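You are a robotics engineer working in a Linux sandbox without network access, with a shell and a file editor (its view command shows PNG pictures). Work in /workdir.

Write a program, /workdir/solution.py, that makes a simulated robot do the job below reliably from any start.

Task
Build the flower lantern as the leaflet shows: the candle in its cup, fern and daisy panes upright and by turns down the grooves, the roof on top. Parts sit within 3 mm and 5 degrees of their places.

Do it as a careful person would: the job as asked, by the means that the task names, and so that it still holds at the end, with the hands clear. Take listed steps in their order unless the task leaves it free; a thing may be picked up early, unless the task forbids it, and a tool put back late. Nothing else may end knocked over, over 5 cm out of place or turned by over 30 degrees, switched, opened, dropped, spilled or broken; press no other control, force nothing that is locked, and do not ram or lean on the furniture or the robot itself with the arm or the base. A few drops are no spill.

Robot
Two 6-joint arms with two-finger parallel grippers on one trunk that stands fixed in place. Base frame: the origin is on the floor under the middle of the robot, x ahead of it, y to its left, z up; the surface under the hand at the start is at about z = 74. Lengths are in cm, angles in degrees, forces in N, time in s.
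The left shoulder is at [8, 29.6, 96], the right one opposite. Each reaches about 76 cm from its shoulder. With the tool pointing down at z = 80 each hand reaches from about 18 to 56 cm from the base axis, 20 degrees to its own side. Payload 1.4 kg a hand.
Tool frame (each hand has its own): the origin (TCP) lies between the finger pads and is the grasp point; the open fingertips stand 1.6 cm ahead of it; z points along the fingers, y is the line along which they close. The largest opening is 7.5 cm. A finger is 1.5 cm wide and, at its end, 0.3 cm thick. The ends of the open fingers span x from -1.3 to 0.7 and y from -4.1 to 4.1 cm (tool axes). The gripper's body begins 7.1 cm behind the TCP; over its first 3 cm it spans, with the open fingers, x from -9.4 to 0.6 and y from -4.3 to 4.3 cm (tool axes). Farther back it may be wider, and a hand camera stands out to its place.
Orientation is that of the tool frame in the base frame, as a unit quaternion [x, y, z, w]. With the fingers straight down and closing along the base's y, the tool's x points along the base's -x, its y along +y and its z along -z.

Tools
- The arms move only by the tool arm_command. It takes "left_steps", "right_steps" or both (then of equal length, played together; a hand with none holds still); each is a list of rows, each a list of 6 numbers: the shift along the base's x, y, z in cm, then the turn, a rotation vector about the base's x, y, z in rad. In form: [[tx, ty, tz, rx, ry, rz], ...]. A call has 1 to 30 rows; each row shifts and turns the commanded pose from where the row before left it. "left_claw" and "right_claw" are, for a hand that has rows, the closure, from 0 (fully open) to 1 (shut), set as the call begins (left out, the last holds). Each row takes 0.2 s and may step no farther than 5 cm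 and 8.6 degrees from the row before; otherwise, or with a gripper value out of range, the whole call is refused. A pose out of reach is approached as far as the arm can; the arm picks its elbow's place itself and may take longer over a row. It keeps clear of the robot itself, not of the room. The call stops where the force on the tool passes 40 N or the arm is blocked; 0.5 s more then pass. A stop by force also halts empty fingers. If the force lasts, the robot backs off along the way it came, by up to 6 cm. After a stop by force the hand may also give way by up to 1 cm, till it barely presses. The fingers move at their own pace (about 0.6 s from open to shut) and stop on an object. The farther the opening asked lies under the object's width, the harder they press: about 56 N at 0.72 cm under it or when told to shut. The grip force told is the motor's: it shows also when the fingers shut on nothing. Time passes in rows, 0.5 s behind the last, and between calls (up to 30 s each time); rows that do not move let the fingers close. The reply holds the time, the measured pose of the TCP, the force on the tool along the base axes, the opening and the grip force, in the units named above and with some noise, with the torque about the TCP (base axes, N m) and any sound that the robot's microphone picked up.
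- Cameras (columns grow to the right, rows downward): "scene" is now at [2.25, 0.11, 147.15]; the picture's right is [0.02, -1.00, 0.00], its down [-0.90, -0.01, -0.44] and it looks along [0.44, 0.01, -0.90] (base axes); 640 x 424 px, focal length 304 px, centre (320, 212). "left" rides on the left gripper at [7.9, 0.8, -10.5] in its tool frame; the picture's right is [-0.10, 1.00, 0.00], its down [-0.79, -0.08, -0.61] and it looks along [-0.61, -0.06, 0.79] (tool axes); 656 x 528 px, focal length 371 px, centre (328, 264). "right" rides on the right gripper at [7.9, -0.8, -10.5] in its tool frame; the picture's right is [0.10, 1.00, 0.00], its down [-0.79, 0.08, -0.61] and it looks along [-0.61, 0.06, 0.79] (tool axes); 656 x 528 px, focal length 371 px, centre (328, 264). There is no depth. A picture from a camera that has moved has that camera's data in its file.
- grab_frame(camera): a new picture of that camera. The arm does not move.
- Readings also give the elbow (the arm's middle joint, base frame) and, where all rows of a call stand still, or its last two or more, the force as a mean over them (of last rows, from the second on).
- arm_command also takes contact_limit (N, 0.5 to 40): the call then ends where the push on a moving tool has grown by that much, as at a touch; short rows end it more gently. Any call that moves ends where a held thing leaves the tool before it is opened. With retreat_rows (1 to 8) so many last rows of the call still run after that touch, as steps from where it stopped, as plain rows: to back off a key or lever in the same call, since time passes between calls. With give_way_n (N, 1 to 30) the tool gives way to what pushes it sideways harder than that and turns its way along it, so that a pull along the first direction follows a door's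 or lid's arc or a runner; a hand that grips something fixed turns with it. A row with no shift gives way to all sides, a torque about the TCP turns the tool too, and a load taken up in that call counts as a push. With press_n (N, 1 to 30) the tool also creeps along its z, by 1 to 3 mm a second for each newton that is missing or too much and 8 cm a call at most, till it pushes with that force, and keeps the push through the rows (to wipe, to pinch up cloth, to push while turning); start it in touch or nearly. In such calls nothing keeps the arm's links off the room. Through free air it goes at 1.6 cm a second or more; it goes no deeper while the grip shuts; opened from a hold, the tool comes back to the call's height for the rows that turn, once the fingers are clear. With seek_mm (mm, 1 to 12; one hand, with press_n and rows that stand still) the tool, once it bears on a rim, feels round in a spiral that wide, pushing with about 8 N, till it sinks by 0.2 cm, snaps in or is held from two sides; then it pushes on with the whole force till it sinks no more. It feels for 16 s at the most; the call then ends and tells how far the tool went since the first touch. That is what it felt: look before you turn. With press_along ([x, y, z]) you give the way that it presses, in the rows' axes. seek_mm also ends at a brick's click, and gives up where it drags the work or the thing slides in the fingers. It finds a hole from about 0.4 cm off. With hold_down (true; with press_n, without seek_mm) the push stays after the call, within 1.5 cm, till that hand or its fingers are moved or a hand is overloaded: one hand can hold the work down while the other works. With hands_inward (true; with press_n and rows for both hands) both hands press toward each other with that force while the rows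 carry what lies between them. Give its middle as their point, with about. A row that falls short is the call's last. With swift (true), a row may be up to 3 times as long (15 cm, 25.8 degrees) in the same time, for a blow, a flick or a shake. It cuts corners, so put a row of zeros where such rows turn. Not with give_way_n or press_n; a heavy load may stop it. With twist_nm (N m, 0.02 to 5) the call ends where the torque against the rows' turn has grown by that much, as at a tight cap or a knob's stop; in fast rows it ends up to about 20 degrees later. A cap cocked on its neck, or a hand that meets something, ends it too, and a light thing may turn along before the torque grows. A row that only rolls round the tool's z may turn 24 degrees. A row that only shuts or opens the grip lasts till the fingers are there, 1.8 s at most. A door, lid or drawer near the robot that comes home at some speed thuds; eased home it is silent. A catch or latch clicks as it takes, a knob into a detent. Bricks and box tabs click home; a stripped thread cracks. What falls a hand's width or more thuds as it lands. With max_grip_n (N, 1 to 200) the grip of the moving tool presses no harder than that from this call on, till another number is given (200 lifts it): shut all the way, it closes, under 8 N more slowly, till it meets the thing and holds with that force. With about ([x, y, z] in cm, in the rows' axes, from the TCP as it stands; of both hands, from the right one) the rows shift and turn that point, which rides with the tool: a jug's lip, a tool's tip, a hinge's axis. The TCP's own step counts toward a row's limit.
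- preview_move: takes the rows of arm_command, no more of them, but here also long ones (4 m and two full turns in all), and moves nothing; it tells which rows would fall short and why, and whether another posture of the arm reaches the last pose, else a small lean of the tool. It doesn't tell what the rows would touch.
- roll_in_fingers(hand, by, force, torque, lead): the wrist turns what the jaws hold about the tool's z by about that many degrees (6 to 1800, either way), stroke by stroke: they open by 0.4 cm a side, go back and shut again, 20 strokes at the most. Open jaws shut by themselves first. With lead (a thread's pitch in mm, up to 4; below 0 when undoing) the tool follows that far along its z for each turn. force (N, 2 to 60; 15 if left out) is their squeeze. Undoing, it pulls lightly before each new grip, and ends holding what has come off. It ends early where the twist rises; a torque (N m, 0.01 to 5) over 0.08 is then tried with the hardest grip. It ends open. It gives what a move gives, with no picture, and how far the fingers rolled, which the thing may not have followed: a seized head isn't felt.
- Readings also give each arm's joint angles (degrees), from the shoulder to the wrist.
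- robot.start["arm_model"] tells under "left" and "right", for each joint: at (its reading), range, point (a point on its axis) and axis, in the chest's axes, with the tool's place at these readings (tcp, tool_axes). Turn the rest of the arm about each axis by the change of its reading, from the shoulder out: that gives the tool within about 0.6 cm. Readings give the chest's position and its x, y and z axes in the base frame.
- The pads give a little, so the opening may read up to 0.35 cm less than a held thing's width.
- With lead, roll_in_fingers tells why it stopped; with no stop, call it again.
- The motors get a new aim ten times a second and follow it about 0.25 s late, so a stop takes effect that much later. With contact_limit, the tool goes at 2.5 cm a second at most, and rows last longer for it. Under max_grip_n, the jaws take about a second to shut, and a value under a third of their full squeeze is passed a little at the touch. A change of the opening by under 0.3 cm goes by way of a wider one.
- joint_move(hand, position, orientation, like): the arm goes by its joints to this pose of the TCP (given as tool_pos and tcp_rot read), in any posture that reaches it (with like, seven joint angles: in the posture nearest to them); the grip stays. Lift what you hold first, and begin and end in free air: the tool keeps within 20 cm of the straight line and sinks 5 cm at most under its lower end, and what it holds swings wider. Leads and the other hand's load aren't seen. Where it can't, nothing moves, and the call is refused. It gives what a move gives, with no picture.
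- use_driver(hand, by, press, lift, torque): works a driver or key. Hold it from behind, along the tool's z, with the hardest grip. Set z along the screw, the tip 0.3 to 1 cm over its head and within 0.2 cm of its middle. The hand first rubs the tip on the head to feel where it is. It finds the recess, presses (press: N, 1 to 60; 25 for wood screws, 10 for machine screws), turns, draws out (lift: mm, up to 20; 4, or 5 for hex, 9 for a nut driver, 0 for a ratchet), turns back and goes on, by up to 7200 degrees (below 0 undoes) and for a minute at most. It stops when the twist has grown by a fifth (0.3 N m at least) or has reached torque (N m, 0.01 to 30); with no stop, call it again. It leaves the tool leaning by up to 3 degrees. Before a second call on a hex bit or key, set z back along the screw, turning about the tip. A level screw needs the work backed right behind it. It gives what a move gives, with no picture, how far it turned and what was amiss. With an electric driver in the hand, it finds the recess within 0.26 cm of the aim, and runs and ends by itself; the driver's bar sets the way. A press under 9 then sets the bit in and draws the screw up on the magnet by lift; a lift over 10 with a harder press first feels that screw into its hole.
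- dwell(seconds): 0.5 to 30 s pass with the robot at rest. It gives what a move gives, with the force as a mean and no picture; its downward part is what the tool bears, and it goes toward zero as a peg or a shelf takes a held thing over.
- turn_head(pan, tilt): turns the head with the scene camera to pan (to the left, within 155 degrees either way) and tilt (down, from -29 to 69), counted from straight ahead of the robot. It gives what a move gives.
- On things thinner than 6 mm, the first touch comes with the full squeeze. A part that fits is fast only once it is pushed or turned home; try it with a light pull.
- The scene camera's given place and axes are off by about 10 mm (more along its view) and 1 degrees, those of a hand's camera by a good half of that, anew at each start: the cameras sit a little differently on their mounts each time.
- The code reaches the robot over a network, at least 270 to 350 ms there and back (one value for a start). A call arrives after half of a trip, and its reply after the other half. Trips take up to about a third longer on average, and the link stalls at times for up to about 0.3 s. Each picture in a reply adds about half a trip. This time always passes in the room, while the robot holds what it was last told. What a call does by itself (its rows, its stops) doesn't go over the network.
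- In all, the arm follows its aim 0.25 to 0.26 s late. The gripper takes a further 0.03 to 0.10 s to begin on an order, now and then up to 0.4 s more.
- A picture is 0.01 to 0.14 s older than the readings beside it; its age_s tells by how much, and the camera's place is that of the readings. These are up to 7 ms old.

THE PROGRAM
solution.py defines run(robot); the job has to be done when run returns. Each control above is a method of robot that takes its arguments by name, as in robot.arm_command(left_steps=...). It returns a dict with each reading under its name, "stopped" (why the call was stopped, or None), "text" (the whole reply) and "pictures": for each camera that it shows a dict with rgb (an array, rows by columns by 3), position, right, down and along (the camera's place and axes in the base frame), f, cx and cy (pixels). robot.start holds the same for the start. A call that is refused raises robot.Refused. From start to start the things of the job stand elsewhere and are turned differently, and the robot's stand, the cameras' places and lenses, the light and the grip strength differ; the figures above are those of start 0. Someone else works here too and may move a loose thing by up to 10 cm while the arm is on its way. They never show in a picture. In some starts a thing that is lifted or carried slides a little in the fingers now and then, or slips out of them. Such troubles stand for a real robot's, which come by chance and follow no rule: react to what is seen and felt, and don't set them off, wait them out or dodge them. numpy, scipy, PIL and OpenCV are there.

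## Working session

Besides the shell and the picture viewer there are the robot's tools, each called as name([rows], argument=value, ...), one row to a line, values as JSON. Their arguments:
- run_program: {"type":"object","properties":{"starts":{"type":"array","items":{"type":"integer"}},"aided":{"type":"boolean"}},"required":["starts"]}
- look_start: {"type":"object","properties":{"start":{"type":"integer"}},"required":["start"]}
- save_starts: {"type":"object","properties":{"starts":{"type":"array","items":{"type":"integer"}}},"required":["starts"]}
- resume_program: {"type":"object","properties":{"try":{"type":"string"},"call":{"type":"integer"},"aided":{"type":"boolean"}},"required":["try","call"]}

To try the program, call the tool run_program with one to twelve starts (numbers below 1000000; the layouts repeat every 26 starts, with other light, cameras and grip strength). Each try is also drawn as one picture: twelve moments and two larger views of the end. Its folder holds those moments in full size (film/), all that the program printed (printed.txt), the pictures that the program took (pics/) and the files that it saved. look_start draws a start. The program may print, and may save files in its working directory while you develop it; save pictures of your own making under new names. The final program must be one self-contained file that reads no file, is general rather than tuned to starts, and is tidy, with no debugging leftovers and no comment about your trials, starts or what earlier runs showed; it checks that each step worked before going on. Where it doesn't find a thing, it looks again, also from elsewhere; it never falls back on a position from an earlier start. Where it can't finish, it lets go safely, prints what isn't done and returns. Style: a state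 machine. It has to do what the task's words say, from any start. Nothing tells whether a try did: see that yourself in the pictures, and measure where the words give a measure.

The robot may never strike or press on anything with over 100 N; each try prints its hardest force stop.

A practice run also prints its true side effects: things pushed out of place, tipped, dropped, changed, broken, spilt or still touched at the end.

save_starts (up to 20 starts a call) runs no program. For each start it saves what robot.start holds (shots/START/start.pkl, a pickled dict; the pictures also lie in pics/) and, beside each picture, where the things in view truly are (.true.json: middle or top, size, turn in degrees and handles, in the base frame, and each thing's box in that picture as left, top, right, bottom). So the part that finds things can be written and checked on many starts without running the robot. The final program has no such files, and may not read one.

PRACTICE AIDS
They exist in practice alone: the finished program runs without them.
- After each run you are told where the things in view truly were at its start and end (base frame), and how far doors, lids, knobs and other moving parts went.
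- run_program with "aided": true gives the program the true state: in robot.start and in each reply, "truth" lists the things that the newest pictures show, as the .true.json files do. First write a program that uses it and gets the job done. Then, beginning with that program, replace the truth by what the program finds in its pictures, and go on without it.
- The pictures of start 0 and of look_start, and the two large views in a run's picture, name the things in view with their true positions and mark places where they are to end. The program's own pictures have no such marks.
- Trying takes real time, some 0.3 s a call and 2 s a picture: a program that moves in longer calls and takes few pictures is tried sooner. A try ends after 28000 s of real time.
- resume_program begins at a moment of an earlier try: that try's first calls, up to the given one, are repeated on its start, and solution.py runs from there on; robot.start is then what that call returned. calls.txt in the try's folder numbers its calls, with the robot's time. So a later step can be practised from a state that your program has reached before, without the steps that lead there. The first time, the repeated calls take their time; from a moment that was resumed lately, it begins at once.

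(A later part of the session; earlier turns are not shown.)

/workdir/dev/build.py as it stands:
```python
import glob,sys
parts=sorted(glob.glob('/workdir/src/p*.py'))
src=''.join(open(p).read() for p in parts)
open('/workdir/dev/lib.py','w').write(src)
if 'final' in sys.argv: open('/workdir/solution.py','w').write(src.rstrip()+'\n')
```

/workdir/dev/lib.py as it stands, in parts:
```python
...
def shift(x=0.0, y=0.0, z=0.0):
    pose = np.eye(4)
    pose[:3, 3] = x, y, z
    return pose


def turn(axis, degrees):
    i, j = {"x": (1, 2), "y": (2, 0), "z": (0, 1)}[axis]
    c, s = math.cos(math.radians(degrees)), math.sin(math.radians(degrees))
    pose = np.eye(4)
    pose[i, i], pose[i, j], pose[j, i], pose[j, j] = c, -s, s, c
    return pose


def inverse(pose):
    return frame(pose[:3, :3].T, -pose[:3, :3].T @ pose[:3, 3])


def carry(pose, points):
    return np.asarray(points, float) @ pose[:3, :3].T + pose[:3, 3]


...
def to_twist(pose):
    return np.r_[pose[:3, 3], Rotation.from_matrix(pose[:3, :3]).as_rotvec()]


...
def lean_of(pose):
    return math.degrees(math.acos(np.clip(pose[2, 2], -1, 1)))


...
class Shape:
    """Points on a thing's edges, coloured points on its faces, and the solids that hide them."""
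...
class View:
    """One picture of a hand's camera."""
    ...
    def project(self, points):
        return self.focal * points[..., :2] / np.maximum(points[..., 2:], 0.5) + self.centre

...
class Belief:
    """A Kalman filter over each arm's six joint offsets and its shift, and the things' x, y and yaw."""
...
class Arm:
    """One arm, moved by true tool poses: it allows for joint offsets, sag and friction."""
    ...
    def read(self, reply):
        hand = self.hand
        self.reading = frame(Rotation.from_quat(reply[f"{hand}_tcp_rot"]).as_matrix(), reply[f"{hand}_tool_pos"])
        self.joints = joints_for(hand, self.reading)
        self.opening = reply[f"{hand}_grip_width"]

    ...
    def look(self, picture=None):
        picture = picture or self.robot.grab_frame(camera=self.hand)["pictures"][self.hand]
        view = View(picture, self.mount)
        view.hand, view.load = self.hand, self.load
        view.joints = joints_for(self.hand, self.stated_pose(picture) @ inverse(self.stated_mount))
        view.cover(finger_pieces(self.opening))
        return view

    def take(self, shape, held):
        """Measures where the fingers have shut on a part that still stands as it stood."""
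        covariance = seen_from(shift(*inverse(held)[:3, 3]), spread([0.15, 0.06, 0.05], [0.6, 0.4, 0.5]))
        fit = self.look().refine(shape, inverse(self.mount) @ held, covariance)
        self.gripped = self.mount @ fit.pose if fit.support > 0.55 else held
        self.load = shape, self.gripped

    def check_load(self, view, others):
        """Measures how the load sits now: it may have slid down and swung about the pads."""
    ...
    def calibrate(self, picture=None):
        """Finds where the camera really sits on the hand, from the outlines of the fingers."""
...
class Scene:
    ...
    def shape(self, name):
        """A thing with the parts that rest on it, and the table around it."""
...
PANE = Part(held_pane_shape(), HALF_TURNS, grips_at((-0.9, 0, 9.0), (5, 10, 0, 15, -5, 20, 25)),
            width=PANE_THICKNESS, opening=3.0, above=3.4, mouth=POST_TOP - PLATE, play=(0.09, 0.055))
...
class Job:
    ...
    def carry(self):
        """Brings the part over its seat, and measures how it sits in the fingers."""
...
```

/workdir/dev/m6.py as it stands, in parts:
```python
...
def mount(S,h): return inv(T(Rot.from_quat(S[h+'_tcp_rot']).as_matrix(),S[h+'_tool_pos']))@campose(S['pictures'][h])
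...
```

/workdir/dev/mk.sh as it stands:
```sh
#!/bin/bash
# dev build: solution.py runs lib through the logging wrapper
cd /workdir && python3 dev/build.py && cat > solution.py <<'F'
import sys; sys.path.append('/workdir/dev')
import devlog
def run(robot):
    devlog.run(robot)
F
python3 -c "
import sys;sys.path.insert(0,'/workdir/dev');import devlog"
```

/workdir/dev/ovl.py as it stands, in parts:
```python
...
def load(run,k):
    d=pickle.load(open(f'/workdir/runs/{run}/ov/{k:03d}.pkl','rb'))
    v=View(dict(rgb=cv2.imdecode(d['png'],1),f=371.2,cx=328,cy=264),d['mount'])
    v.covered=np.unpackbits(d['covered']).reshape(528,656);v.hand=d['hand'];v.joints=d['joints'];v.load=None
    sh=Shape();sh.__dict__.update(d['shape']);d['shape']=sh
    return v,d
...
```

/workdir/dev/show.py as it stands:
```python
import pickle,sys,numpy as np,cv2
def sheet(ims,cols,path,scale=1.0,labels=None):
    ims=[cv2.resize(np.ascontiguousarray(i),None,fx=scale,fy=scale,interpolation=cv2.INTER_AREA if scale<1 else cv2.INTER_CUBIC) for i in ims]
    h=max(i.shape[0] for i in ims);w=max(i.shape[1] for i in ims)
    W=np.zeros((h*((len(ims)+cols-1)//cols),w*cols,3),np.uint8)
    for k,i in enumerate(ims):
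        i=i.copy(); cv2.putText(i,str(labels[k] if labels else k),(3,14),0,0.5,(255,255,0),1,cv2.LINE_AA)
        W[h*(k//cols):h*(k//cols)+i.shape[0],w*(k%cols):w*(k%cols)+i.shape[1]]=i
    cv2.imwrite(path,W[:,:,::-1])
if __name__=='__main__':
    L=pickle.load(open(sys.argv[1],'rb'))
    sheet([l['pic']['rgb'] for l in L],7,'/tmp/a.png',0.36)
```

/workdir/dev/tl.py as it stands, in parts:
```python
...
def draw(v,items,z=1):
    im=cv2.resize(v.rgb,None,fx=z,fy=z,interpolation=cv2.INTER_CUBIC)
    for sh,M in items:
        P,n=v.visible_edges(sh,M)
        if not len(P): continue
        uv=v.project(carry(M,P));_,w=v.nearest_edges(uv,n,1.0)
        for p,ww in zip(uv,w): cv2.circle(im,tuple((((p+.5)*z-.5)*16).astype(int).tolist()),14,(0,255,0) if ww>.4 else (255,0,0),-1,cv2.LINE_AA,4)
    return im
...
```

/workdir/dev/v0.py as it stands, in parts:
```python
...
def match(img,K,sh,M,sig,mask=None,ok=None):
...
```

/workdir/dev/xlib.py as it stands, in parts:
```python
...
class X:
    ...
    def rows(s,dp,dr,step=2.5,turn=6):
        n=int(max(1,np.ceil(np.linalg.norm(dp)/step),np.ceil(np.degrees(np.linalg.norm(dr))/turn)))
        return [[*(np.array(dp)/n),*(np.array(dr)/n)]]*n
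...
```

run_program(starts=[5203], aided=true)

```text
start 5203: the program ran to its end; ended at 697 s after 279 calls; force stops 0; side effects: none; picture: runs/035_start5203/film.png
truly, at the start (base frame, cm): lantern base middle [38.0, 8.6, 79.6], turned -90.0 degrees; battery candle middle [23.1, 11.4, 77.2], turned -86.0 degrees; fern pane middle [34.0, 37.1, 79.6], turned -110.0 degrees; daisy pane middle [31.5, 29.5, 79.6], turned -110.0 degrees; fern pane middle [37.3, 27.4, 79.6], turned -110.0 degrees; daisy pane middle [40.0, 34.9, 79.6], turned -110.0 degrees; fern pane middle [45.6, 32.8, 79.6], turned -110.0 degrees; daisy pane middle [42.8, 25.3, 79.6], turned -110.0 degrees; lantern roof middle [40.2, -15.1, 76.7], turned -97.0 degrees; pane stand middle [38.5, 31.2, 75.2], turned -110.0 degrees; letter k block middle [31.0, 51.0, 75.2], turned -85.0 degrees; letter a block middle [38.0, 51.0, 75.2], turned -87.0 degrees; leaflet middle [59.7, 8.0, 87.3], turned -90.0 degrees; locking wedge middle [31.0, 57.5, 75.0], turned -90.0 degrees; letter s block middle [38.5, 57.5, 75.2], turned -95.0 degrees; daisy block middle [45.6, 55.5, 75.2], turned -88.0 degrees
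truly, at the end (base frame, cm): lantern base middle [38.0, 8.6, 79.6], turned -90.0 degrees; battery candle middle [38.1, 8.7, 78.6], turned -114.0 degrees; fern pane middle [35.2, 3.6, 80.4], turned 151.0 degrees; daisy pane middle [40.8, 3.7, 80.4], turned -149.0 degrees; fern pane middle [35.1, 13.5, 80.4], turned -149.0 degrees; daisy pane middle [32.2, 8.6, 80.4], turned 91.0 degrees; fern pane middle [43.8, 8.6, 80.4], turned 91.0 degrees; daisy pane middle [40.7, 13.6, 80.4], turned 151.0 degrees; lantern roof middle [38.1, 8.6, 87.3], turned -90.0 degrees; letter a block middle [38.0, 51.0, 75.2], turned -87.0 degrees; corrugated card middle [19.4, -67.5, 75.4], turned -90.0 degrees; pane stand middle [38.3, 31.2, 75.2], turned -110.0 degrees; white blotter middle [27.6, -67.5, 75.3], turned -90.0 degrees; daisy block middle [45.6, 55.5, 75.2], turned -88.0 degrees; felt pad middle [35.8, -67.5, 75.4], turned -90.0 degrees; top board middle [44.0, -67.5, 75.8], turned -90.0 degrees
The lantern is built.
maxrss 332
```

```bash
cd /workdir/runs/033_start5203 && ls pics | grep png | tr '\n' ' '; echo; ls pics | head -5; cat pics/$(ls pics | grep json | tail -1); python3 ../../dev/sumry.py 035_
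```

```text
000_left.png 000_right.png 000_scene.png 006_left.png 010_right.png 013_right.png 015_right.png 020_left.png 023_left.png 025_left.png 029_left.png 031_left.png 034_left.png 041_right.png 044_right.png 048_right.png 050_right.png 053_right.png 057_right.png 059_right.png 062_right.png 064_right.png 067_right.png 069_right.png 079_right.png 084_left.png 086_left.png 090_left.png 092_left.png 096_left.png 099_left.png 101_left.png 115_left.png 119_left.png 121_left.png 124_left.png 126_left.png 131_left.png 134_left.png 147_left.png 151_left.png 153_left.png 156_left.png 158_left.png 162_left.png 164_left.png 166_left.png 177_left.png 181_left.png 183_left.png 186_left.png 188_left.png 192_left.png 194_left.png 196_left.png 198_left.png 205_left.png 207_left.png 209_left.png 219_left.png 221_left.png 224_left.png 226_left.png 236_left.png 238_left.png 240_left.png 242_left.png 252_left.png 254_left.png 256_left.png 258_left.png 268_left.png 270_left.png 272_left.png 275_left.png 284_left.png 286_left.png 289_left.png 291_left.png 300_left.png 303_left.png 305_left.png 307_left.png 316_left.png 319_left.png 321_left.png 323_left.png 332_left.png 335_left.png 337_left.png 339_left.png 348_left.png 350_left.png 353_left.png 355_left.png 364_left.png 366_left.png 368_left.png 371_left.png 380_left.png 382_left.png 384_left.png 386_left.png 396_left.png 398_left.png 400_left.png 402_left.png 410_left.png 413_left.png 415_left.png 418_left.png 420_left.png 423_left.png 425_left.png 427_left.png 430_left.png 443_left.png 446_left.png 448_left.png 452_left.png 454_left.png 457_left.png 459_left.png 471_left.png 476_left.png 478_left.png 481_left.png 483_left.png 487_left.png 489_left.png 499_left.png 504_right.png 506_right.png 509_right.png 511_right.png 514_right.png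 528_right.png 
000_left.json
000_left.png
000_right.json
000_right.png
000_scene.json
{"position": [24.28, -7.83, 103.87], "right": [-0.823, 0.5679, -0.0146], "down": [0.2522, 0.3882, 0.8864], "along": [0.5091, 0.7258, -0.4627], "f": 371.2, "cx": 328.0, "cy": 264.0, "age_s": 0.042}035_start5203 t690 real1021 S cr23:...w...L rl5:...w...L rl5:...L rl5:...L rl5:...L rl5:...L rl5:...L rr20:...L
```

View /workdir/runs/033_start5203/film.png

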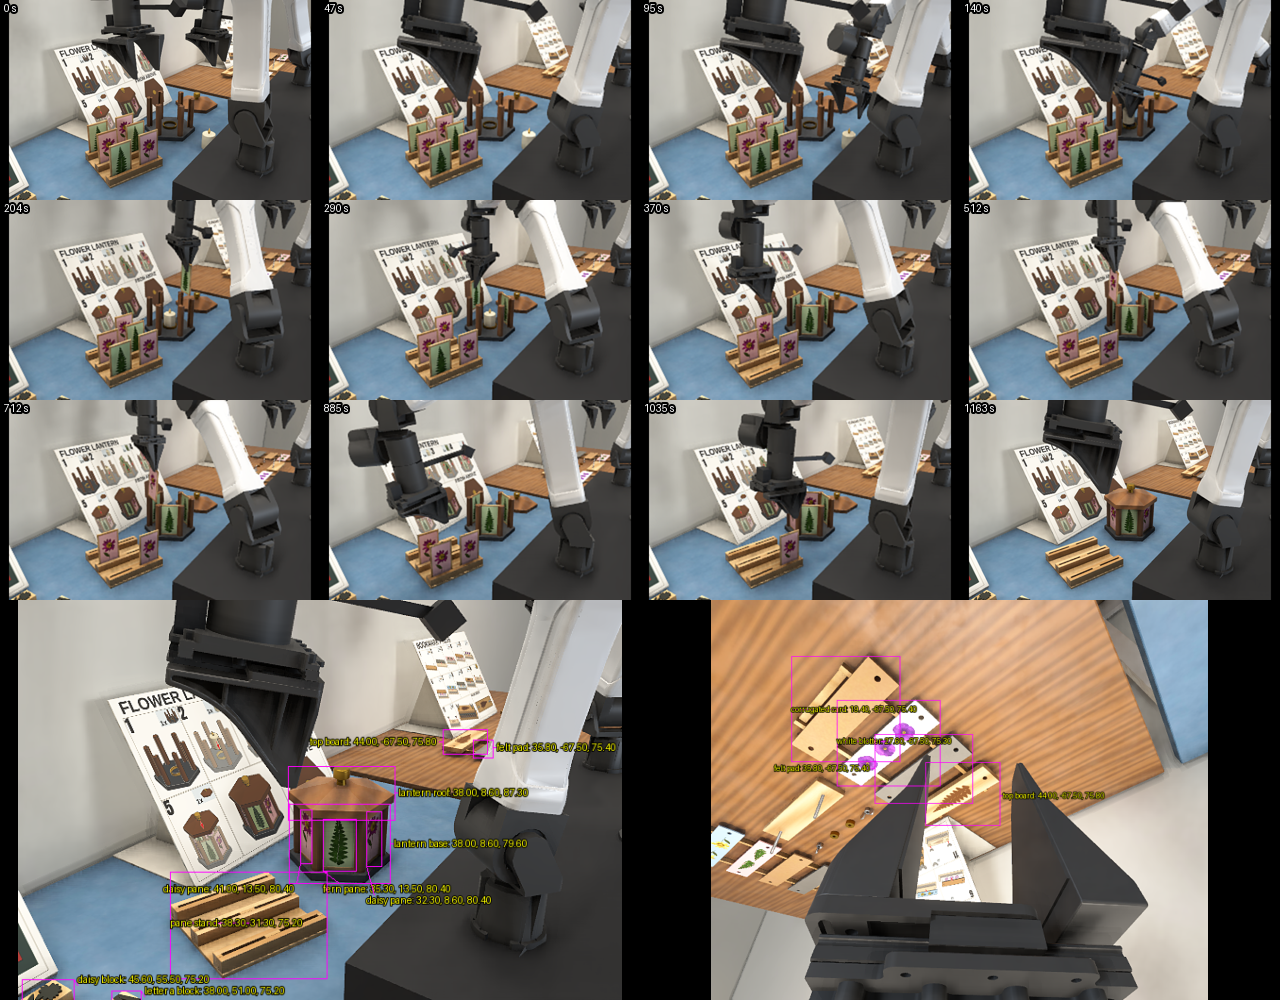

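```bash
cd /workdir/runs/033_start5203 && python3 - <<'E'
import cv2,numpy as np
ims=[]
for n in [186,188,192,198,209,226,258,402]:
    im=cv2.imread(f'pics/{n:03d}_left.png')[130:528,168:488];im=cv2.resize(im,None,fx=1.25,fy=1.25,interpolation=cv2.INTER_CUBIC)
    cv2.putText(im,str(n),(5,20),0,.7,(0,255,255),2);ims.append(im)
cv2.imwrite('/workdir/dev/v.png',np.vstack([np.hstack(ims[:4]),np.hstack(ims[4:])]))
E
sed -n 165,215p calls.txt | tr '\n' ';'
```

```text
165 408.7 s arm_command;166 413.6 s arm_command;167 415.1 s arm_command;168 418.0 s arm_command;169 418.4 s grab_frame;170 426.3 s arm_command;171 426.7 s grab_frame;172 429.9 s arm_command;173 430.3 s grab_frame;174 433.6 s arm_command;175 436.2 s arm_command;176 438.9 s arm_command;177 440.8 s arm_command;178 442.9 s arm_command;179 446.8 s arm_command;180 448.3 s arm_command;181 451.2 s arm_command;182 451.6 s grab_frame;183 456.2 s arm_command;184 456.6 s grab_frame;185 459.9 s arm_command;186 460.3 s grab_frame;187 463.9 s arm_command;188 464.2 s grab_frame;189 467.5 s arm_command;190 470.2 s arm_command;191 472.9 s arm_command;192 474.8 s arm_command;193 476.9 s arm_command;194 480.8 s arm_command;195 482.4 s arm_command;196 485.1 s arm_command;197 485.4 s grab_frame;198 490.1 s arm_command;199 490.5 s grab_frame;200 493.9 s arm_command;201 494.3 s grab_frame;202 497.9 s arm_command;203 498.3 s grab_frame;204 501.7 s arm_command;205 504.4 s arm_command;206 507.1 s arm_command;207 509.8 s arm_command;208 511.9 s arm_command;209 517.0 s arm_command;210 518.5 s arm_command;211 521.2 s arm_command;212 521.5 s grab_frame;213 526.5 s arm_command;214 526.9 s grab_frame;215 530.7 s arm_command;
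```

View /workdir/dev/v.png

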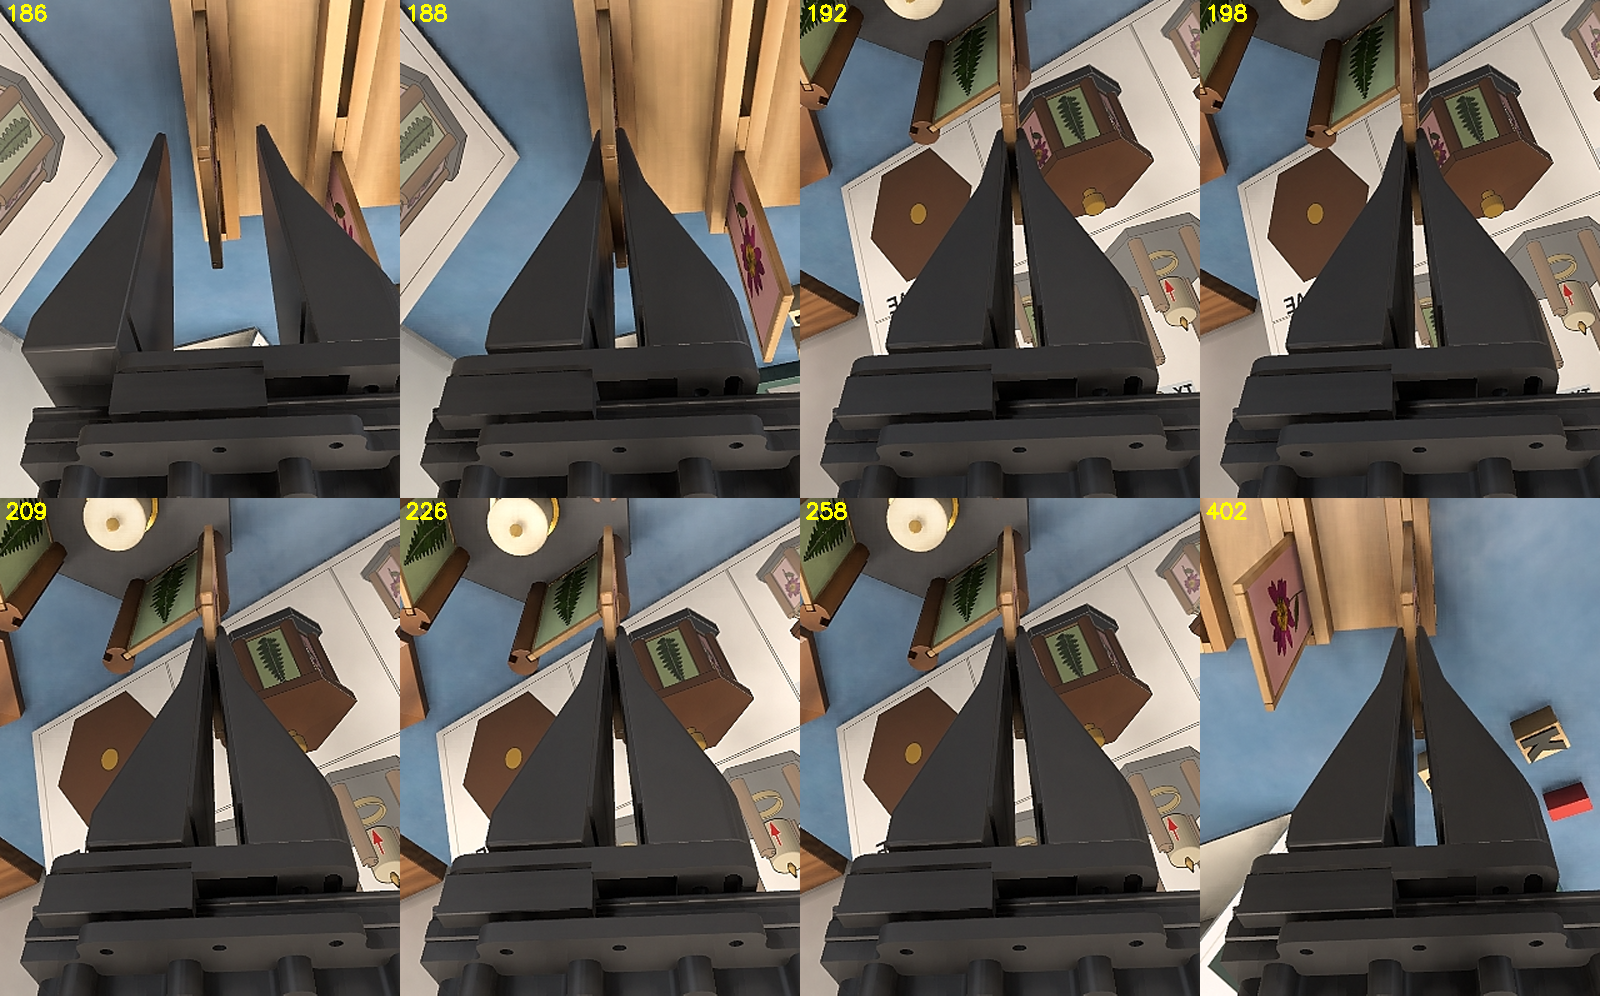

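```bash
cd /workdir/runs/033_start5203 && paste <(grep grab_frame calls.txt | cut -d' ' -f1,2) <(ls pics | grep png | grep -v ^000) | sed -n 48,72p | tr '\n' ';'; cat > /workdir/solution.py <<'E'
import pickle
def run(robot):
    r=robot.grab_frame(camera='left')
    pickle.dump({k:v for k,v in r.items()},open('r.pkl','wb'))
    print(r['left_tool_pos'],r['left_tcp_rot'],r['left_grip_width'])
    for t in r['truth'] if isinstance(r['truth'],list) else r['truth'].get('things',[]):
        if 'daisy pane' in t['name'] or 'base' in t['name']: print(t)
E
```

```text
152 380.0	186_left.png;154 382.6	188_left.png;157 391.6	192_left.png;159 395.9	194_left.png;161 399.5	196_left.png;163 403.2	198_left.png;169 418.4	205_left.png;171 426.7	207_left.png;173 430.3	209_left.png;182 451.6	219_left.png;184 456.6	221_left.png;186 460.3	224_left.png;188 464.2	226_left.png;197 485.4	236_left.png;199 490.5	238_left.png;201 494.3	240_left.png;203 498.3	242_left.png;212 521.5	252_left.png;214 526.9	254_left.png;216 531.0	256_left.png;218 535.4	258_left.png;227 559.0	268_left.png;229 564.4	270_left.png;231 568.4	272_left.png;233 572.6	275_left.png;
```

resume_program(try="runs/033_start5203", call=203, aided=true)

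```text
start 5203: the program crashed; ended at 491 s after 1 calls; force stops 0; side effects: ln pane5 is still touched; picture: runs/036_start5203/film.png
truly, at the start (base frame, cm): lantern base middle [38.0, 8.6, 79.6], turned -90.0 degrees; battery candle middle [23.1, 11.4, 77.2], turned -86.0 degrees; fern pane middle [34.0, 37.1, 79.6], turned -110.0 degrees; daisy pane middle [31.5, 29.5, 79.6], turned -110.0 degrees; fern pane middle [37.3, 27.4, 79.6], turned -110.0 degrees; daisy pane middle [40.0, 34.9, 79.6], turned -110.0 degrees; fern pane middle [45.6, 32.8, 79.6], turned -110.0 degrees; daisy pane middle [42.8, 25.3, 79.6], turned -110.0 degrees; lantern roof middle [40.2, -15.1, 76.7], turned -97.0 degrees; pane stand middle [38.5, 31.2, 75.2], turned -110.0 degrees; letter k block middle [31.0, 51.0, 75.2], turned -85.0 degrees; letter a block middle [38.0, 51.0, 75.2], turned -87.0 degrees; leaflet middle [59.7, 8.0, 87.3], turned -90.0 degrees; locking wedge middle [31.0, 57.5, 75.0], turned -90.0 degrees; letter s block middle [38.5, 57.5, 75.2], turned -95.0 degrees; daisy block middle [45.6, 55.5, 75.2], turned -88.0 degrees
truly, at the end (base frame, cm): lantern base middle [38.0, 8.6, 79.6], turned -89.0 degrees; battery candle middle [38.0, 8.7, 78.6], turned -113.0 degrees; fern pane middle [35.1, 13.6, 80.4], turned -148.0 degrees; daisy pane middle [31.2, 29.6, 79.6], turned -110.0 degrees; fern pane middle [43.7, 8.7, 80.4], turned 91.0 degrees; daisy pane middle [39.8, 35.0, 79.6], turned -110.0 degrees; fern pane middle [35.1, 3.7, 80.4], turned 152.0 degrees; daisy pane middle [40.5, 13.5, 92.5], turned 151.0 degrees; lantern roof middle [40.2, -15.1, 76.7], turned -97.0 degrees; leaflet middle [59.7, 8.0, 87.3], turned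 -90.0 degrees; pane stand middle [38.4, 31.2, 75.2], turned -110.0 degrees; corrugated card middle [19.4, -67.5, 75.4], turned -90.0 degrees; white blotter middle [27.6, -67.5, 75.3], turned -90.0 degrees; felt pad middle [35.8, -67.5, 75.4], turned -90.0 degrees; letter a block middle [38.0, 51.0, 75.2], turned -87.0 degrees; top board middle [44.0, -67.5, 75.8], turned -90.0 degrees
Traceback (most recent call last):
  File "solution.py", line 5, in run
    print(r['left_tool_pos'],r['left_tcp_rot'],r['left_grip_width'])
          ~^^^^^^^^^^^^^^^^^
KeyError: 'left_tool_pos'
```

save_starts(starts=[5203])

```text
shots/5203: start.pkl, pics/000_scene.true.json, pics/000_right.true.json, pics/000_left.true.json
```

```bash
cd /workdir && bash dev/mk.sh && cat dev/tl.py | head -40; cat > dev/t10.py <<'E'
import sys,pickle,json,cv2,numpy as np
sys.path.insert(0,'/workdir/dev')
import lib
from tl import draw
np.set_printoptions(suppress=True,precision=2,linewidth=160)
r=pickle.load(open('/workdir/runs/036_start5203/r.pkl','rb'))
for t in r['truth'] if isinstance(r['truth'],list) else r['truth'].get('things',[]):
    if 'daisy pane' in t['name'] or 'base' in t['name']: print(t)
class R: start=pickle.load(open('/workdir/shots/5203/start.pkl','rb'))
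def pic(n):
    d=json.load(open(f'/workdir/runs/033_start5203/pics/{n:03d}_left.json'));d['rgb']=cv2.imread(f'/workdir/runs/033_start5203/pics/{n:03d}_left.png')[:,:,::-1];return d
arm=lib.Arm(R,'left',lib.Belief());print(arm.calibrate(R.start['pictures']['left']))
arm.opening=0.25
held=lib.inverse(lib.PANE.grips[0]);look=arm.look
arm.look=lambda:look(pic(188))
arm.take(lib.PANE.shape,held)
pads=lib.shift(*lib.inverse(arm.gripped)[:3,3]);ims=[]
for n in (192,205,207,219,236,252):
    v=look(pic(n));V=[];rf=v.refine
    def refine(*a,**k): f=rf(*a,**k);V.append(f);return f
    v.refine=refine
    arm.joints=v.joints
    ok=arm.check_load(v,lib.Shape())
    def sl(p): return lib.to_twist(lib.inverse(arm.gripped@pads)@p@pads)*[10,10,10,57.3,57.3,57.3]
    print(n,ok,sl(arm.load[1]),len(V))
    for f in sorted(V,key=lambda f:-f.support)[:4]: print('     ',round(f.support,3),f.count,sl(arm.mount@f.pose))
    im=draw(v,[(lib.PANE.shape,lib.inverse(arm.mount)@arm.load[1])],3)[:,:,::-1]
    ims.append(im[300:1150,900:1110])
    ims.append(cv2.resize(v.rgb,None,fx=3,fy=3,interpolation=cv2.INTER_CUBIC)[300:1150,900:1110,::-1])
cv2.imwrite('/workdir/dev/v.png',np.hstack(ims[:8]))
E
OMP_NUM_THREADS=1 python3 dev/t10.py
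```

```text
from lib import *
import pickle,json,time
from show import sheet
np.set_printoptions(precision=2,suppress=True,linewidth=200)
def campose(p): return frame(Rotation.from_matrix(np.array([p['right'],p['down'],p['along']]).T).as_matrix(),p['position'])
def readpose(r,h): return frame(Rotation.from_quat(r[h+'_tcp_rot']).as_matrix(),r[h+'_tool_pos'])
def draw(v,items,z=1):
    im=cv2.resize(v.rgb,None,fx=z,fy=z,interpolation=cv2.INTER_CUBIC)
    for sh,M in items:
        P,n=v.visible_edges(sh,M)
        if not len(P): continue
        uv=v.project(carry(M,P));_,w=v.nearest_edges(uv,n,1.0)
        for p,ww in zip(uv,w): cv2.circle(im,tuple((((p+.5)*z-.5)*16).astype(int).tolist()),14,(0,255,0) if ww>.4 else (255,0,0),-1,cv2.LINE_AA,4)
    return im
def tpose(t): return shift(*t['centre'][:2],74)@turn('z',t['yaw'])
{'name': 'lantern base', 'centre': [38.0, 8.6, 79.6], 'size': [16.6, 14.4, 11.3], 'yaw': -89.0, 'tilt': 0, 'foot_top_z': [74.0, 85.3]}
{'name': 'daisy pane', 'centre': [31.2, 29.6, 79.6], 'size': [5.6, 0.4, 10.0], 'yaw': -110.0, 'tilt': 0, 'foot_top_z': [74.6, 84.6]}
{'name': 'daisy pane', 'centre': [39.8, 35.0, 79.6], 'size': [5.6, 0.4, 10.0], 'yaw': -110.0, 'tilt': 0, 'foot_top_z': [74.6, 84.6]}
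{'name': 'daisy pane', 'centre': [40.5, 13.5, 92.5], 'size': [5.6, 0.4, 10.0], 'yaw': 151.0, 'tilt': 9, 'foot_top_z': [87.1, 97.8]}
True
192 True [-0.31  0.05 -2.52  0.2   0.59  0.13] 25
      0.698 133 [  0.37   0.08 -14.44   0.14   0.87   0.11]
      0.697 133 [  0.37   0.08 -14.43   0.15   0.87   0.11]
      0.672 129 [-0.31  0.05 -2.52  0.2   0.59  0.13]
      0.663 131 [-0.91  0.06 -0.54  0.31  3.7  -0.07]
205 True [ -0.88   0.07 -16.62   0.48 -12.9   -0.7 ] 95
      0.755 136 [ -0.88   0.07 -16.62   0.48 -12.9   -0.7 ]
      0.709 134 [  2.85  -0.12 -22.8    0.5  -12.39  -0.48]
      0.682 127 [  1.9   -0.08 -18.39   0.46 -11.67  -0.45]
      0.655 123 [  0.79   0.07 -13.14   0.31 -10.78  -0.45]
207 True [ -0.04   0.21 -16.34   0.14 -15.56   0.07] 25
      0.803 124 [ -0.04   0.21 -16.34   0.14 -15.56   0.07]
      0.786 124 [  0.16   0.19 -16.66   0.16 -15.52   0.07]
      0.78 124 [  0.45   0.17 -17.12   0.17 -15.47   0.07]
      0.776 124 [  0.56   0.17 -17.29   0.17 -15.44   0.07]
219 True [  0.9    0.04 -17.68   0.23 -15.63  -0.23] 25
      0.81 124 [  0.9    0.04 -17.68   0.23 -15.63  -0.23]
      0.81 124 [  0.89   0.04 -17.68   0.23 -15.63  -0.23]
      0.806 122 [  1.99   0.01 -19.37   0.22 -15.44  -0.17]
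      0.806 122 [  2.07   0.01 -19.51   0.22 -15.43  -0.17]
236 True [  0.92   0.15 -17.73   0.07 -15.6   -0.14] 25
      0.806 122 [  2.07   0.16 -19.53   0.03 -15.4   -0.03]
      0.803 124 [  0.92   0.15 -17.73   0.07 -15.6   -0.14]
      0.802 124 [  0.94   0.21 -17.75   0.02 -15.6   -0.09]
      0.802 124 [  0.94   0.21 -17.75   0.01 -15.6   -0.09]
252 True [  1.93  -0.14 -19.29   0.19 -15.46  -0.3 ] 25
      0.812 131 [  1.93  -0.14 -19.29   0.19 -15.46  -0.3 ]
      0.804 132 [  1.11  -0.09 -18.02   0.17 -15.6   -0.39]
      0.803 125 [ -0.56   0.39 -16.84   0.   -13.11  -0.71]
      0.803 129 [  0.91  -0.07 -17.7    0.16 -15.63  -0.38]
```

View /workdir/dev/v.png

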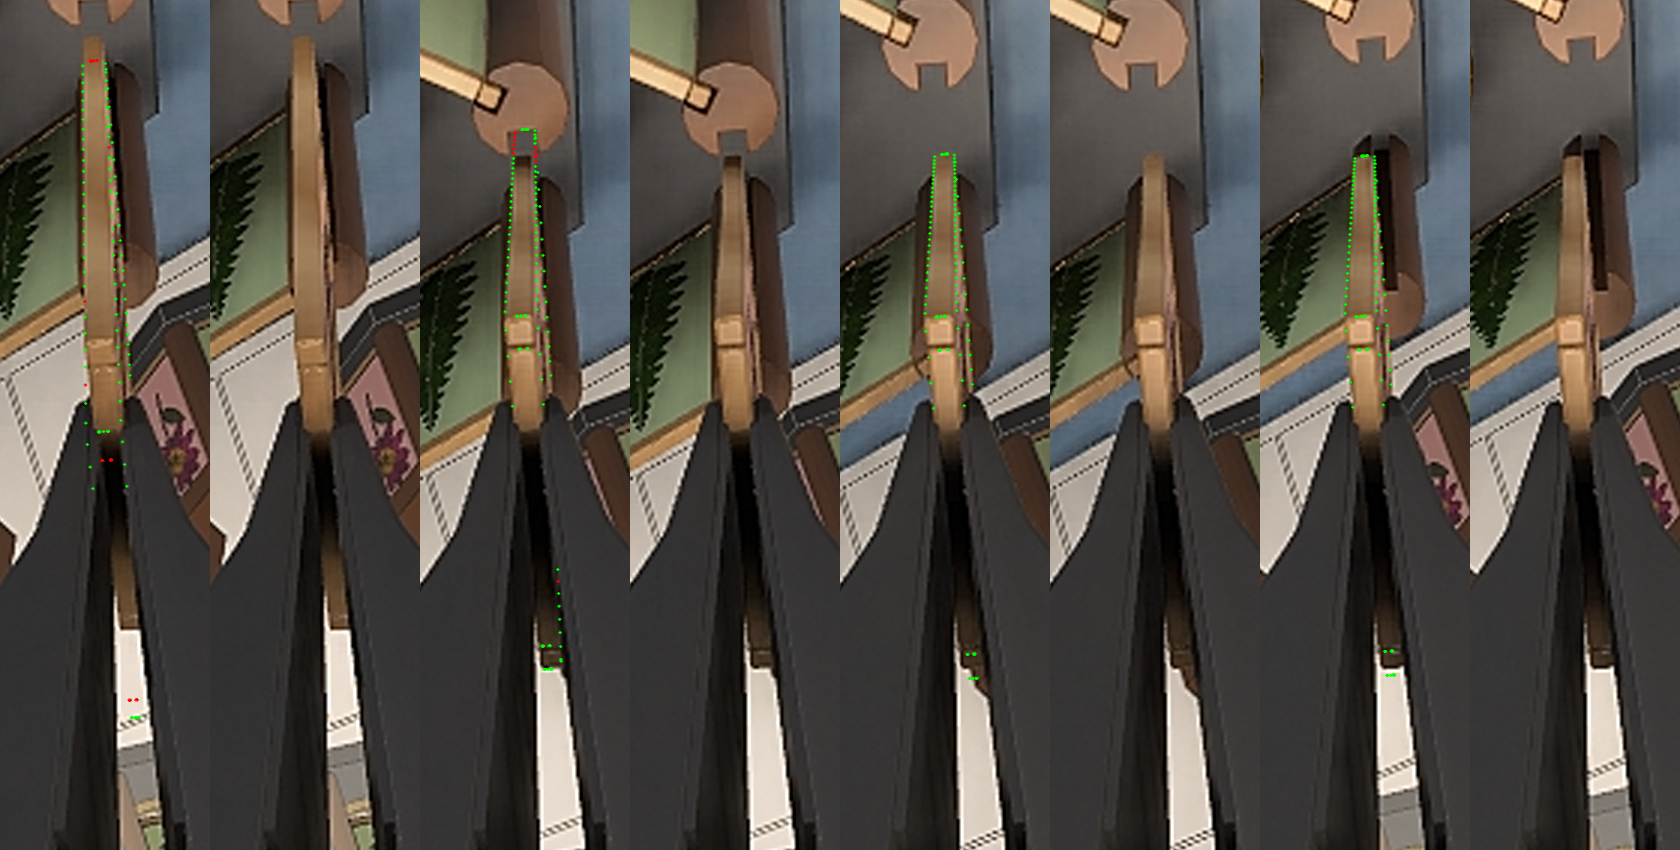

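```bash
cd /workdir && cat > dev/c1.py <<'E'
# collects pane check_load records with truth in the camera frame
import sys,glob,re,pickle,numpy as np
sys.path.insert(0,'/workdir/dev');import lib
out=[]
for r in sorted(glob.glob('/workdir/runs/0[123]*')):
    try: L=open(r+'/log.txt').read().split('\n')
    except OSError: continue
    if int(r.split('/')[-1][:3]) in (27,28,29): continue
    take=None
    for i,l in enumerate(L):
        m=re.match(r'  \[(\d+)\] (take|check_load)',l)
        if not m: continue
        n=int(m.group(1))
        try: d=pickle.load(open(f'{r}/ov/{n:03d}.pkl','rb'))
        except Exception: continue
        if abs(d['shape']['edges'][:,0,2].max()-10)>.1: continue
        if m.group(2)=='take': take=d;continue
        try: b=pickle.load(open(f'{r}/ov/{n+1:03d}.pkl','rb'))
        except Exception: continue
        if b['name']!='base' or not d['truth'] or b['support']<.6 or take is None or d.get('cov') is None: continue
        T=d['truth'];tb=[t for t in T if t['name']=='lantern base'];tp=[t for t in T if 'pane' in t['name'] and t['centre'][2]>86]
        if not tb or len(tp)!=1: continue
        tb,tp=tb[0],tp[0]
        c=[b['pose']@s@lib.inverse(lib.shift(*tb['centre'][:2],74)@lib.turn('z',tb['yaw'])) for s in lib.SIXTH_TURNS]
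        est=lib.carry(d['pose'],[0,0,5]);W=min(c,key=lambda W:np.linalg.norm(lib.carry(W,tp['centre'])-est))
        out.append(dict(id=f"{r.split('/')[-1]}/{n}",png=d['png'],covered=d['covered'],mount=d['mount'],pose=d['pose'],prior=d['prior'],gripped=d['cov'],hand=d['hand'],
            world=W,centre=lib.carry(W,tp['centre']),tilt=tp['tilt'],takepng=take['png'],takepose=take['pose']))
pickle.dump(out,open('/workdir/dev/loads.pkl','wb'));print(len(out))
E=np.array([np.r_[lib.carry(lib.inverse(d['pose']),d['centre'])-[0,0,5],lib.lean_of(lib.inverse(d['world'])@d['pose'])-d['tilt'],(lib.inverse(d['gripped'])@d['mount']@d['pose'])[2,3]] for d in out])
np.set_printoptions(precision=2,suppress=True)
print(np.median(E,0),E.std(0))
for d,e in zip(out,E):
    if abs(e[:3]-np.median(E,0)[:3]).max()>.3 or abs(e[3])>2: print(d['id'],e)
print(np.histogram(E[:,4],np.arange(-2,.5,.2)))
E
OMP_NUM_THREADS=1 python3 dev/c1.py
```

```text
397
[ 0.01 -0.02 -0.05  0.16 -0.04] [0.11 0.05 0.13 0.55 0.27]
011_start1/43 [ 0.34 -0.05 -0.16 -0.93  0.18]
011_start2/71 [ 0.34 -0.06 -0.18  0.04  0.11]
011_start2/73 [ 0.5  -0.05 -0.34 -1.22  0.21]
011_start2/79 [ 0.42 -0.06 -0.25  1.48  0.15]
011_start2/81 [ 0.66 -0.07 -0.4  -0.39  0.29]
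011_start2/85 [ 0.39 -0.06 -0.18  0.24  0.14]
011_start2/101 [-0.17 -0.01  0.37  0.78 -0.46]
011_start2/103 [-0.12 -0.02  0.39  0.76 -0.42]
011_start2/105 [-0.06 -0.03  0.32 -0.25 -0.33]
011_start2/109 [-0.09 -0.01  0.41 -1.11 -0.41]
011_start9/128 [ 0.4   0.03 -0.16  0.97 -0.52]
021_start22/75 [ 0.31  0.04 -0.72  0.53  0.62]
021_start22/78 [ 0.31  0.06 -0.78  0.22  0.71]
021_start22/81 [ 0.41  0.05 -0.6   0.16  0.48]
021_start22/85 [ 0.33  0.03 -0.66 -0.34  0.52]
021_start22/90 [ 0.49 -0.02 -0.83 -1.57  0.75]
025_start49/93 [ 0.22 -0.05 -1.06  2.43 -1.2 ]
031_start167/78 [ 0.21 -0.03 -0.62  0.04  0.09]
031_start167/82 [ 0.23 -0.03 -0.38  1.26 -0.1 ]
(array([  0,   0,   0,   0,   1,   0,  11,  18,  19, 210, 121,   9]), array([-2. , -1.8, -1.6, -1.4, -1.2, -1. , -0.8, -0.6, -0.4, -0.2, -0. ,
        0.2,  0.4]))
```

```bash
cd /workdir && cat > dev/c2.py <<'E'
import sys,pickle,cv2,numpy as np
sys.path.insert(0,'/workdir/dev');import lib
D=pickle.load(open('/workdir/dev/loads.pkl','rb'))
F=dict(f=371.0,cx=328,cy=264)
import json,glob,os
def focal(d):
    run=d['id'].split('/')[0];return json.load(open(f"/workdir/runs/{run}/pics/000_{d['hand']}.json"))
def view(d,key='png'):
    p=focal(d);p['rgb']=cv2.imdecode(d[key],1);v=lib.View(p,d['mount']);v.covered=np.unpackbits(d['covered'])[:v.covered.size].reshape(v.covered.shape);return v
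def strip(v,pose,z=3):
    P=v.project(lib.carry(pose,[[-2.8,0,0],[-2.8,0,10],[-2.36,0,10],[2.36,0,10],[2.8,0,10]]))
    a=np.polyfit(P[:,1],P[:,0],1);ys=np.arange(70,400,1/z);xs=np.arange(-12,12,1/z)
    im=cv2.remap(v.rgb,(np.polyval(a,ys)[:,None]+xs).astype(np.float32),(ys[:,None]+0*xs).astype(np.float32),cv2.INTER_CUBIC)
    im=(255*(im/255)**.7).astype(np.uint8)
    for y in P[:,1]: cv2.line(im,(0,int((y-70)*z)),(8,int((y-70)*z)),(0,255,0),2)
    return im[:,:,::-1]
if __name__=='__main__':
    sel=[d for d in D if any(k in d['id'] for k in sys.argv[1:])] if sys.argv[1:] else D[3::17]
    print([d['id'] for d in sel[:24]])
    cv2.imwrite('/workdir/dev/v.png',np.hstack([strip(view(d),d['pose']) for d in sel[:24]]))
E
python3 dev/c2.py
```

```text
['011_start1/41', '011_start10/86', '011_start2/53', '011_start2/93', '011_start6/61', '011_start6/119', '011_start9/98', '011_start9/144', '020_start20/43', '021_start17/84', '021_start22/66', '021_start25/75', '024_start31/52', '024_start41/71', '025_start27/88', '025_start38/79', '025_start57/90', '026_start36/77', '026_start71/58', '030_start138/39', '030_start150/105', '031_start165/92', '031_start173/40', '035_start5203/75']
```

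View /workdir/dev/v.png

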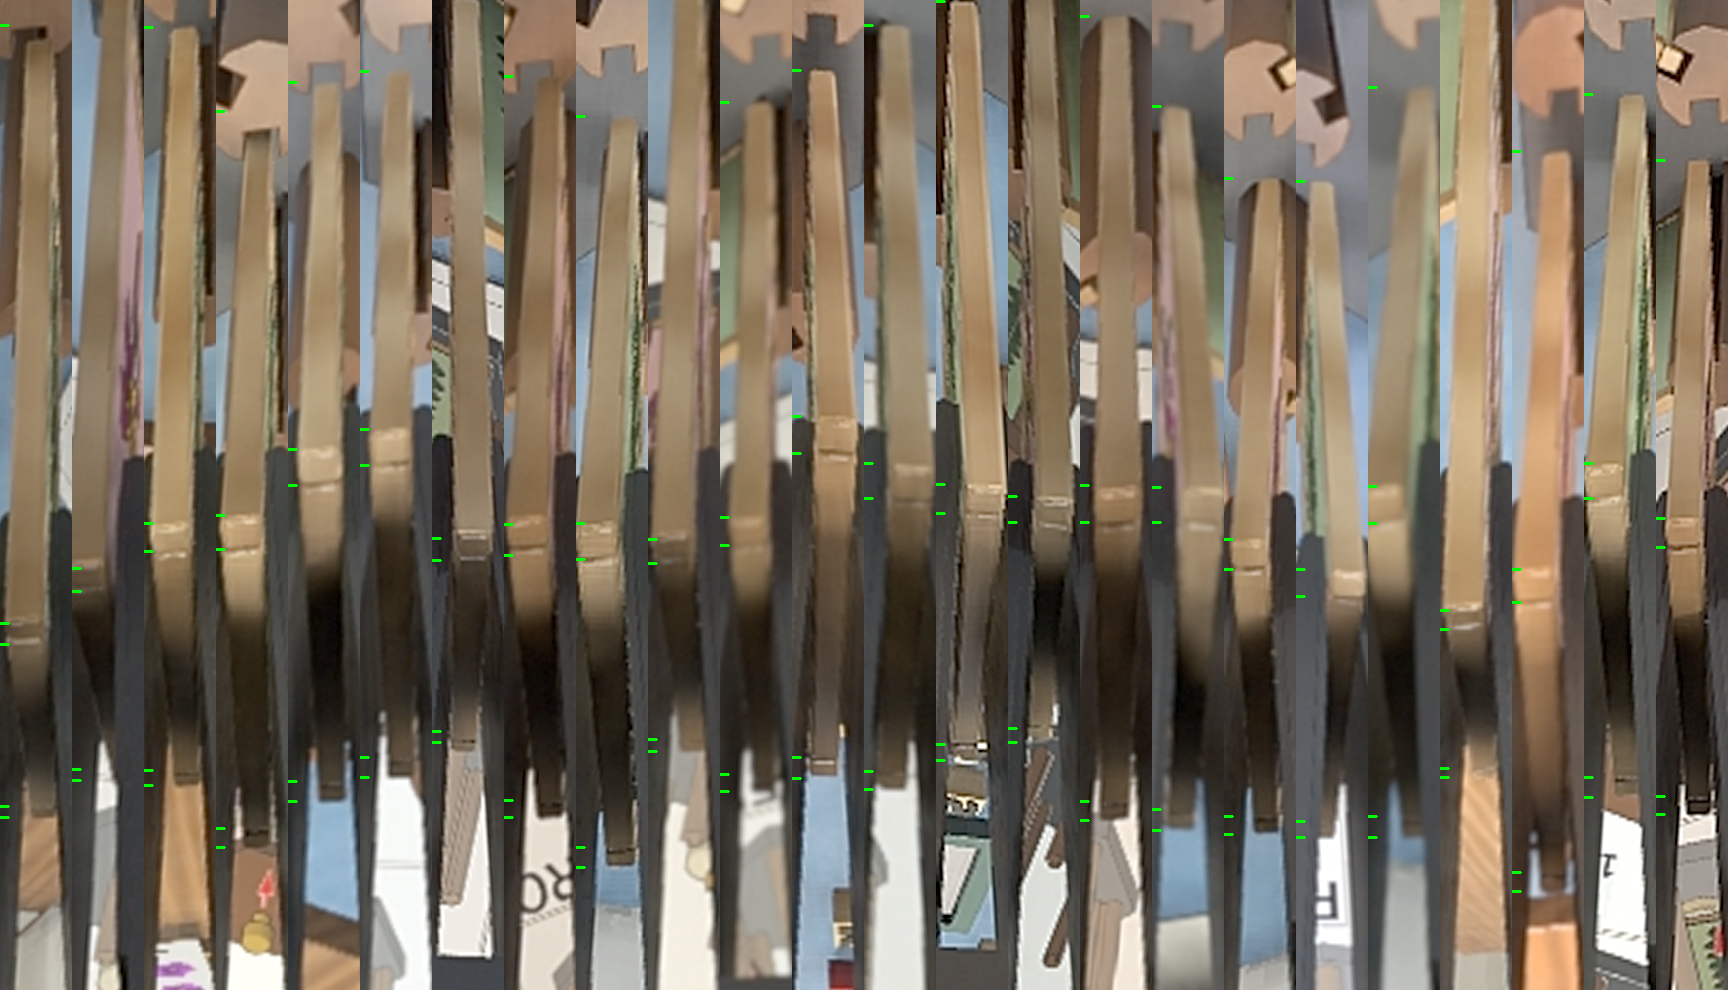

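```bash
cd /workdir && cat > dev/c3.py <<'E'
import sys,pickle,cv2,json,time,numpy as np
sys.path.insert(0,'/workdir/dev');import lib
from lib import *
from c2 import D,view,strip
from scipy.ndimage import median_filter,maximum_filter1d,gaussian_filter1d
np.set_printoptions(precision=2,suppress=True,linewidth=180)
MARKS=np.array([[-2.8,0,0],[-2.8,0,10],[-2.36,0,10],[2.36,0,10],[2.8,0,10]])
def profile(v,pose):
    P=v.project(carry(pose,MARKS[[0,1,4]]));rows=np.arange(0,528,.5)
    cols=np.where(rows<P[1,1],np.polyval(np.polyfit(P[:2,1],P[:2,0],1),rows),np.polyval(np.polyfit(P[1:,1],P[1:,0],1),rows))
    s=cv2.remap(v.image,np.float32(cols[:,None]+[-1.5,-.5,.5,1.5]),np.float32(rows[:,None]+np.zeros(4)),cv2.INTER_CUBIC).mean(1)
    s=np.log(np.maximum(s,0)+40);g=np.gradient(s,axis=0)*2
    g=np.linalg.norm(g-median_filter(g,(25,1)),axis=1)
    return rows,g
if __name__=='__main__':
    sel=D[3::17][:24];ims=[]
    for d in sel:
        v=view(d);rows,g=profile(v,d['pose']);im=strip(v,d['pose']).copy();pl=np.full((im.shape[0],72,3),255,np.uint8)
        cv2.polylines(pl,[np.c_[np.minimum(g*400,70),(rows-70)*3].astype(np.int32)],False,(0,0,0));ims+=[im,pl]
    cv2.imwrite('/workdir/dev/v.png',np.hstack(ims[:24]))
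E
cd dev && python3 c3.py
```

```text
(no output)
```

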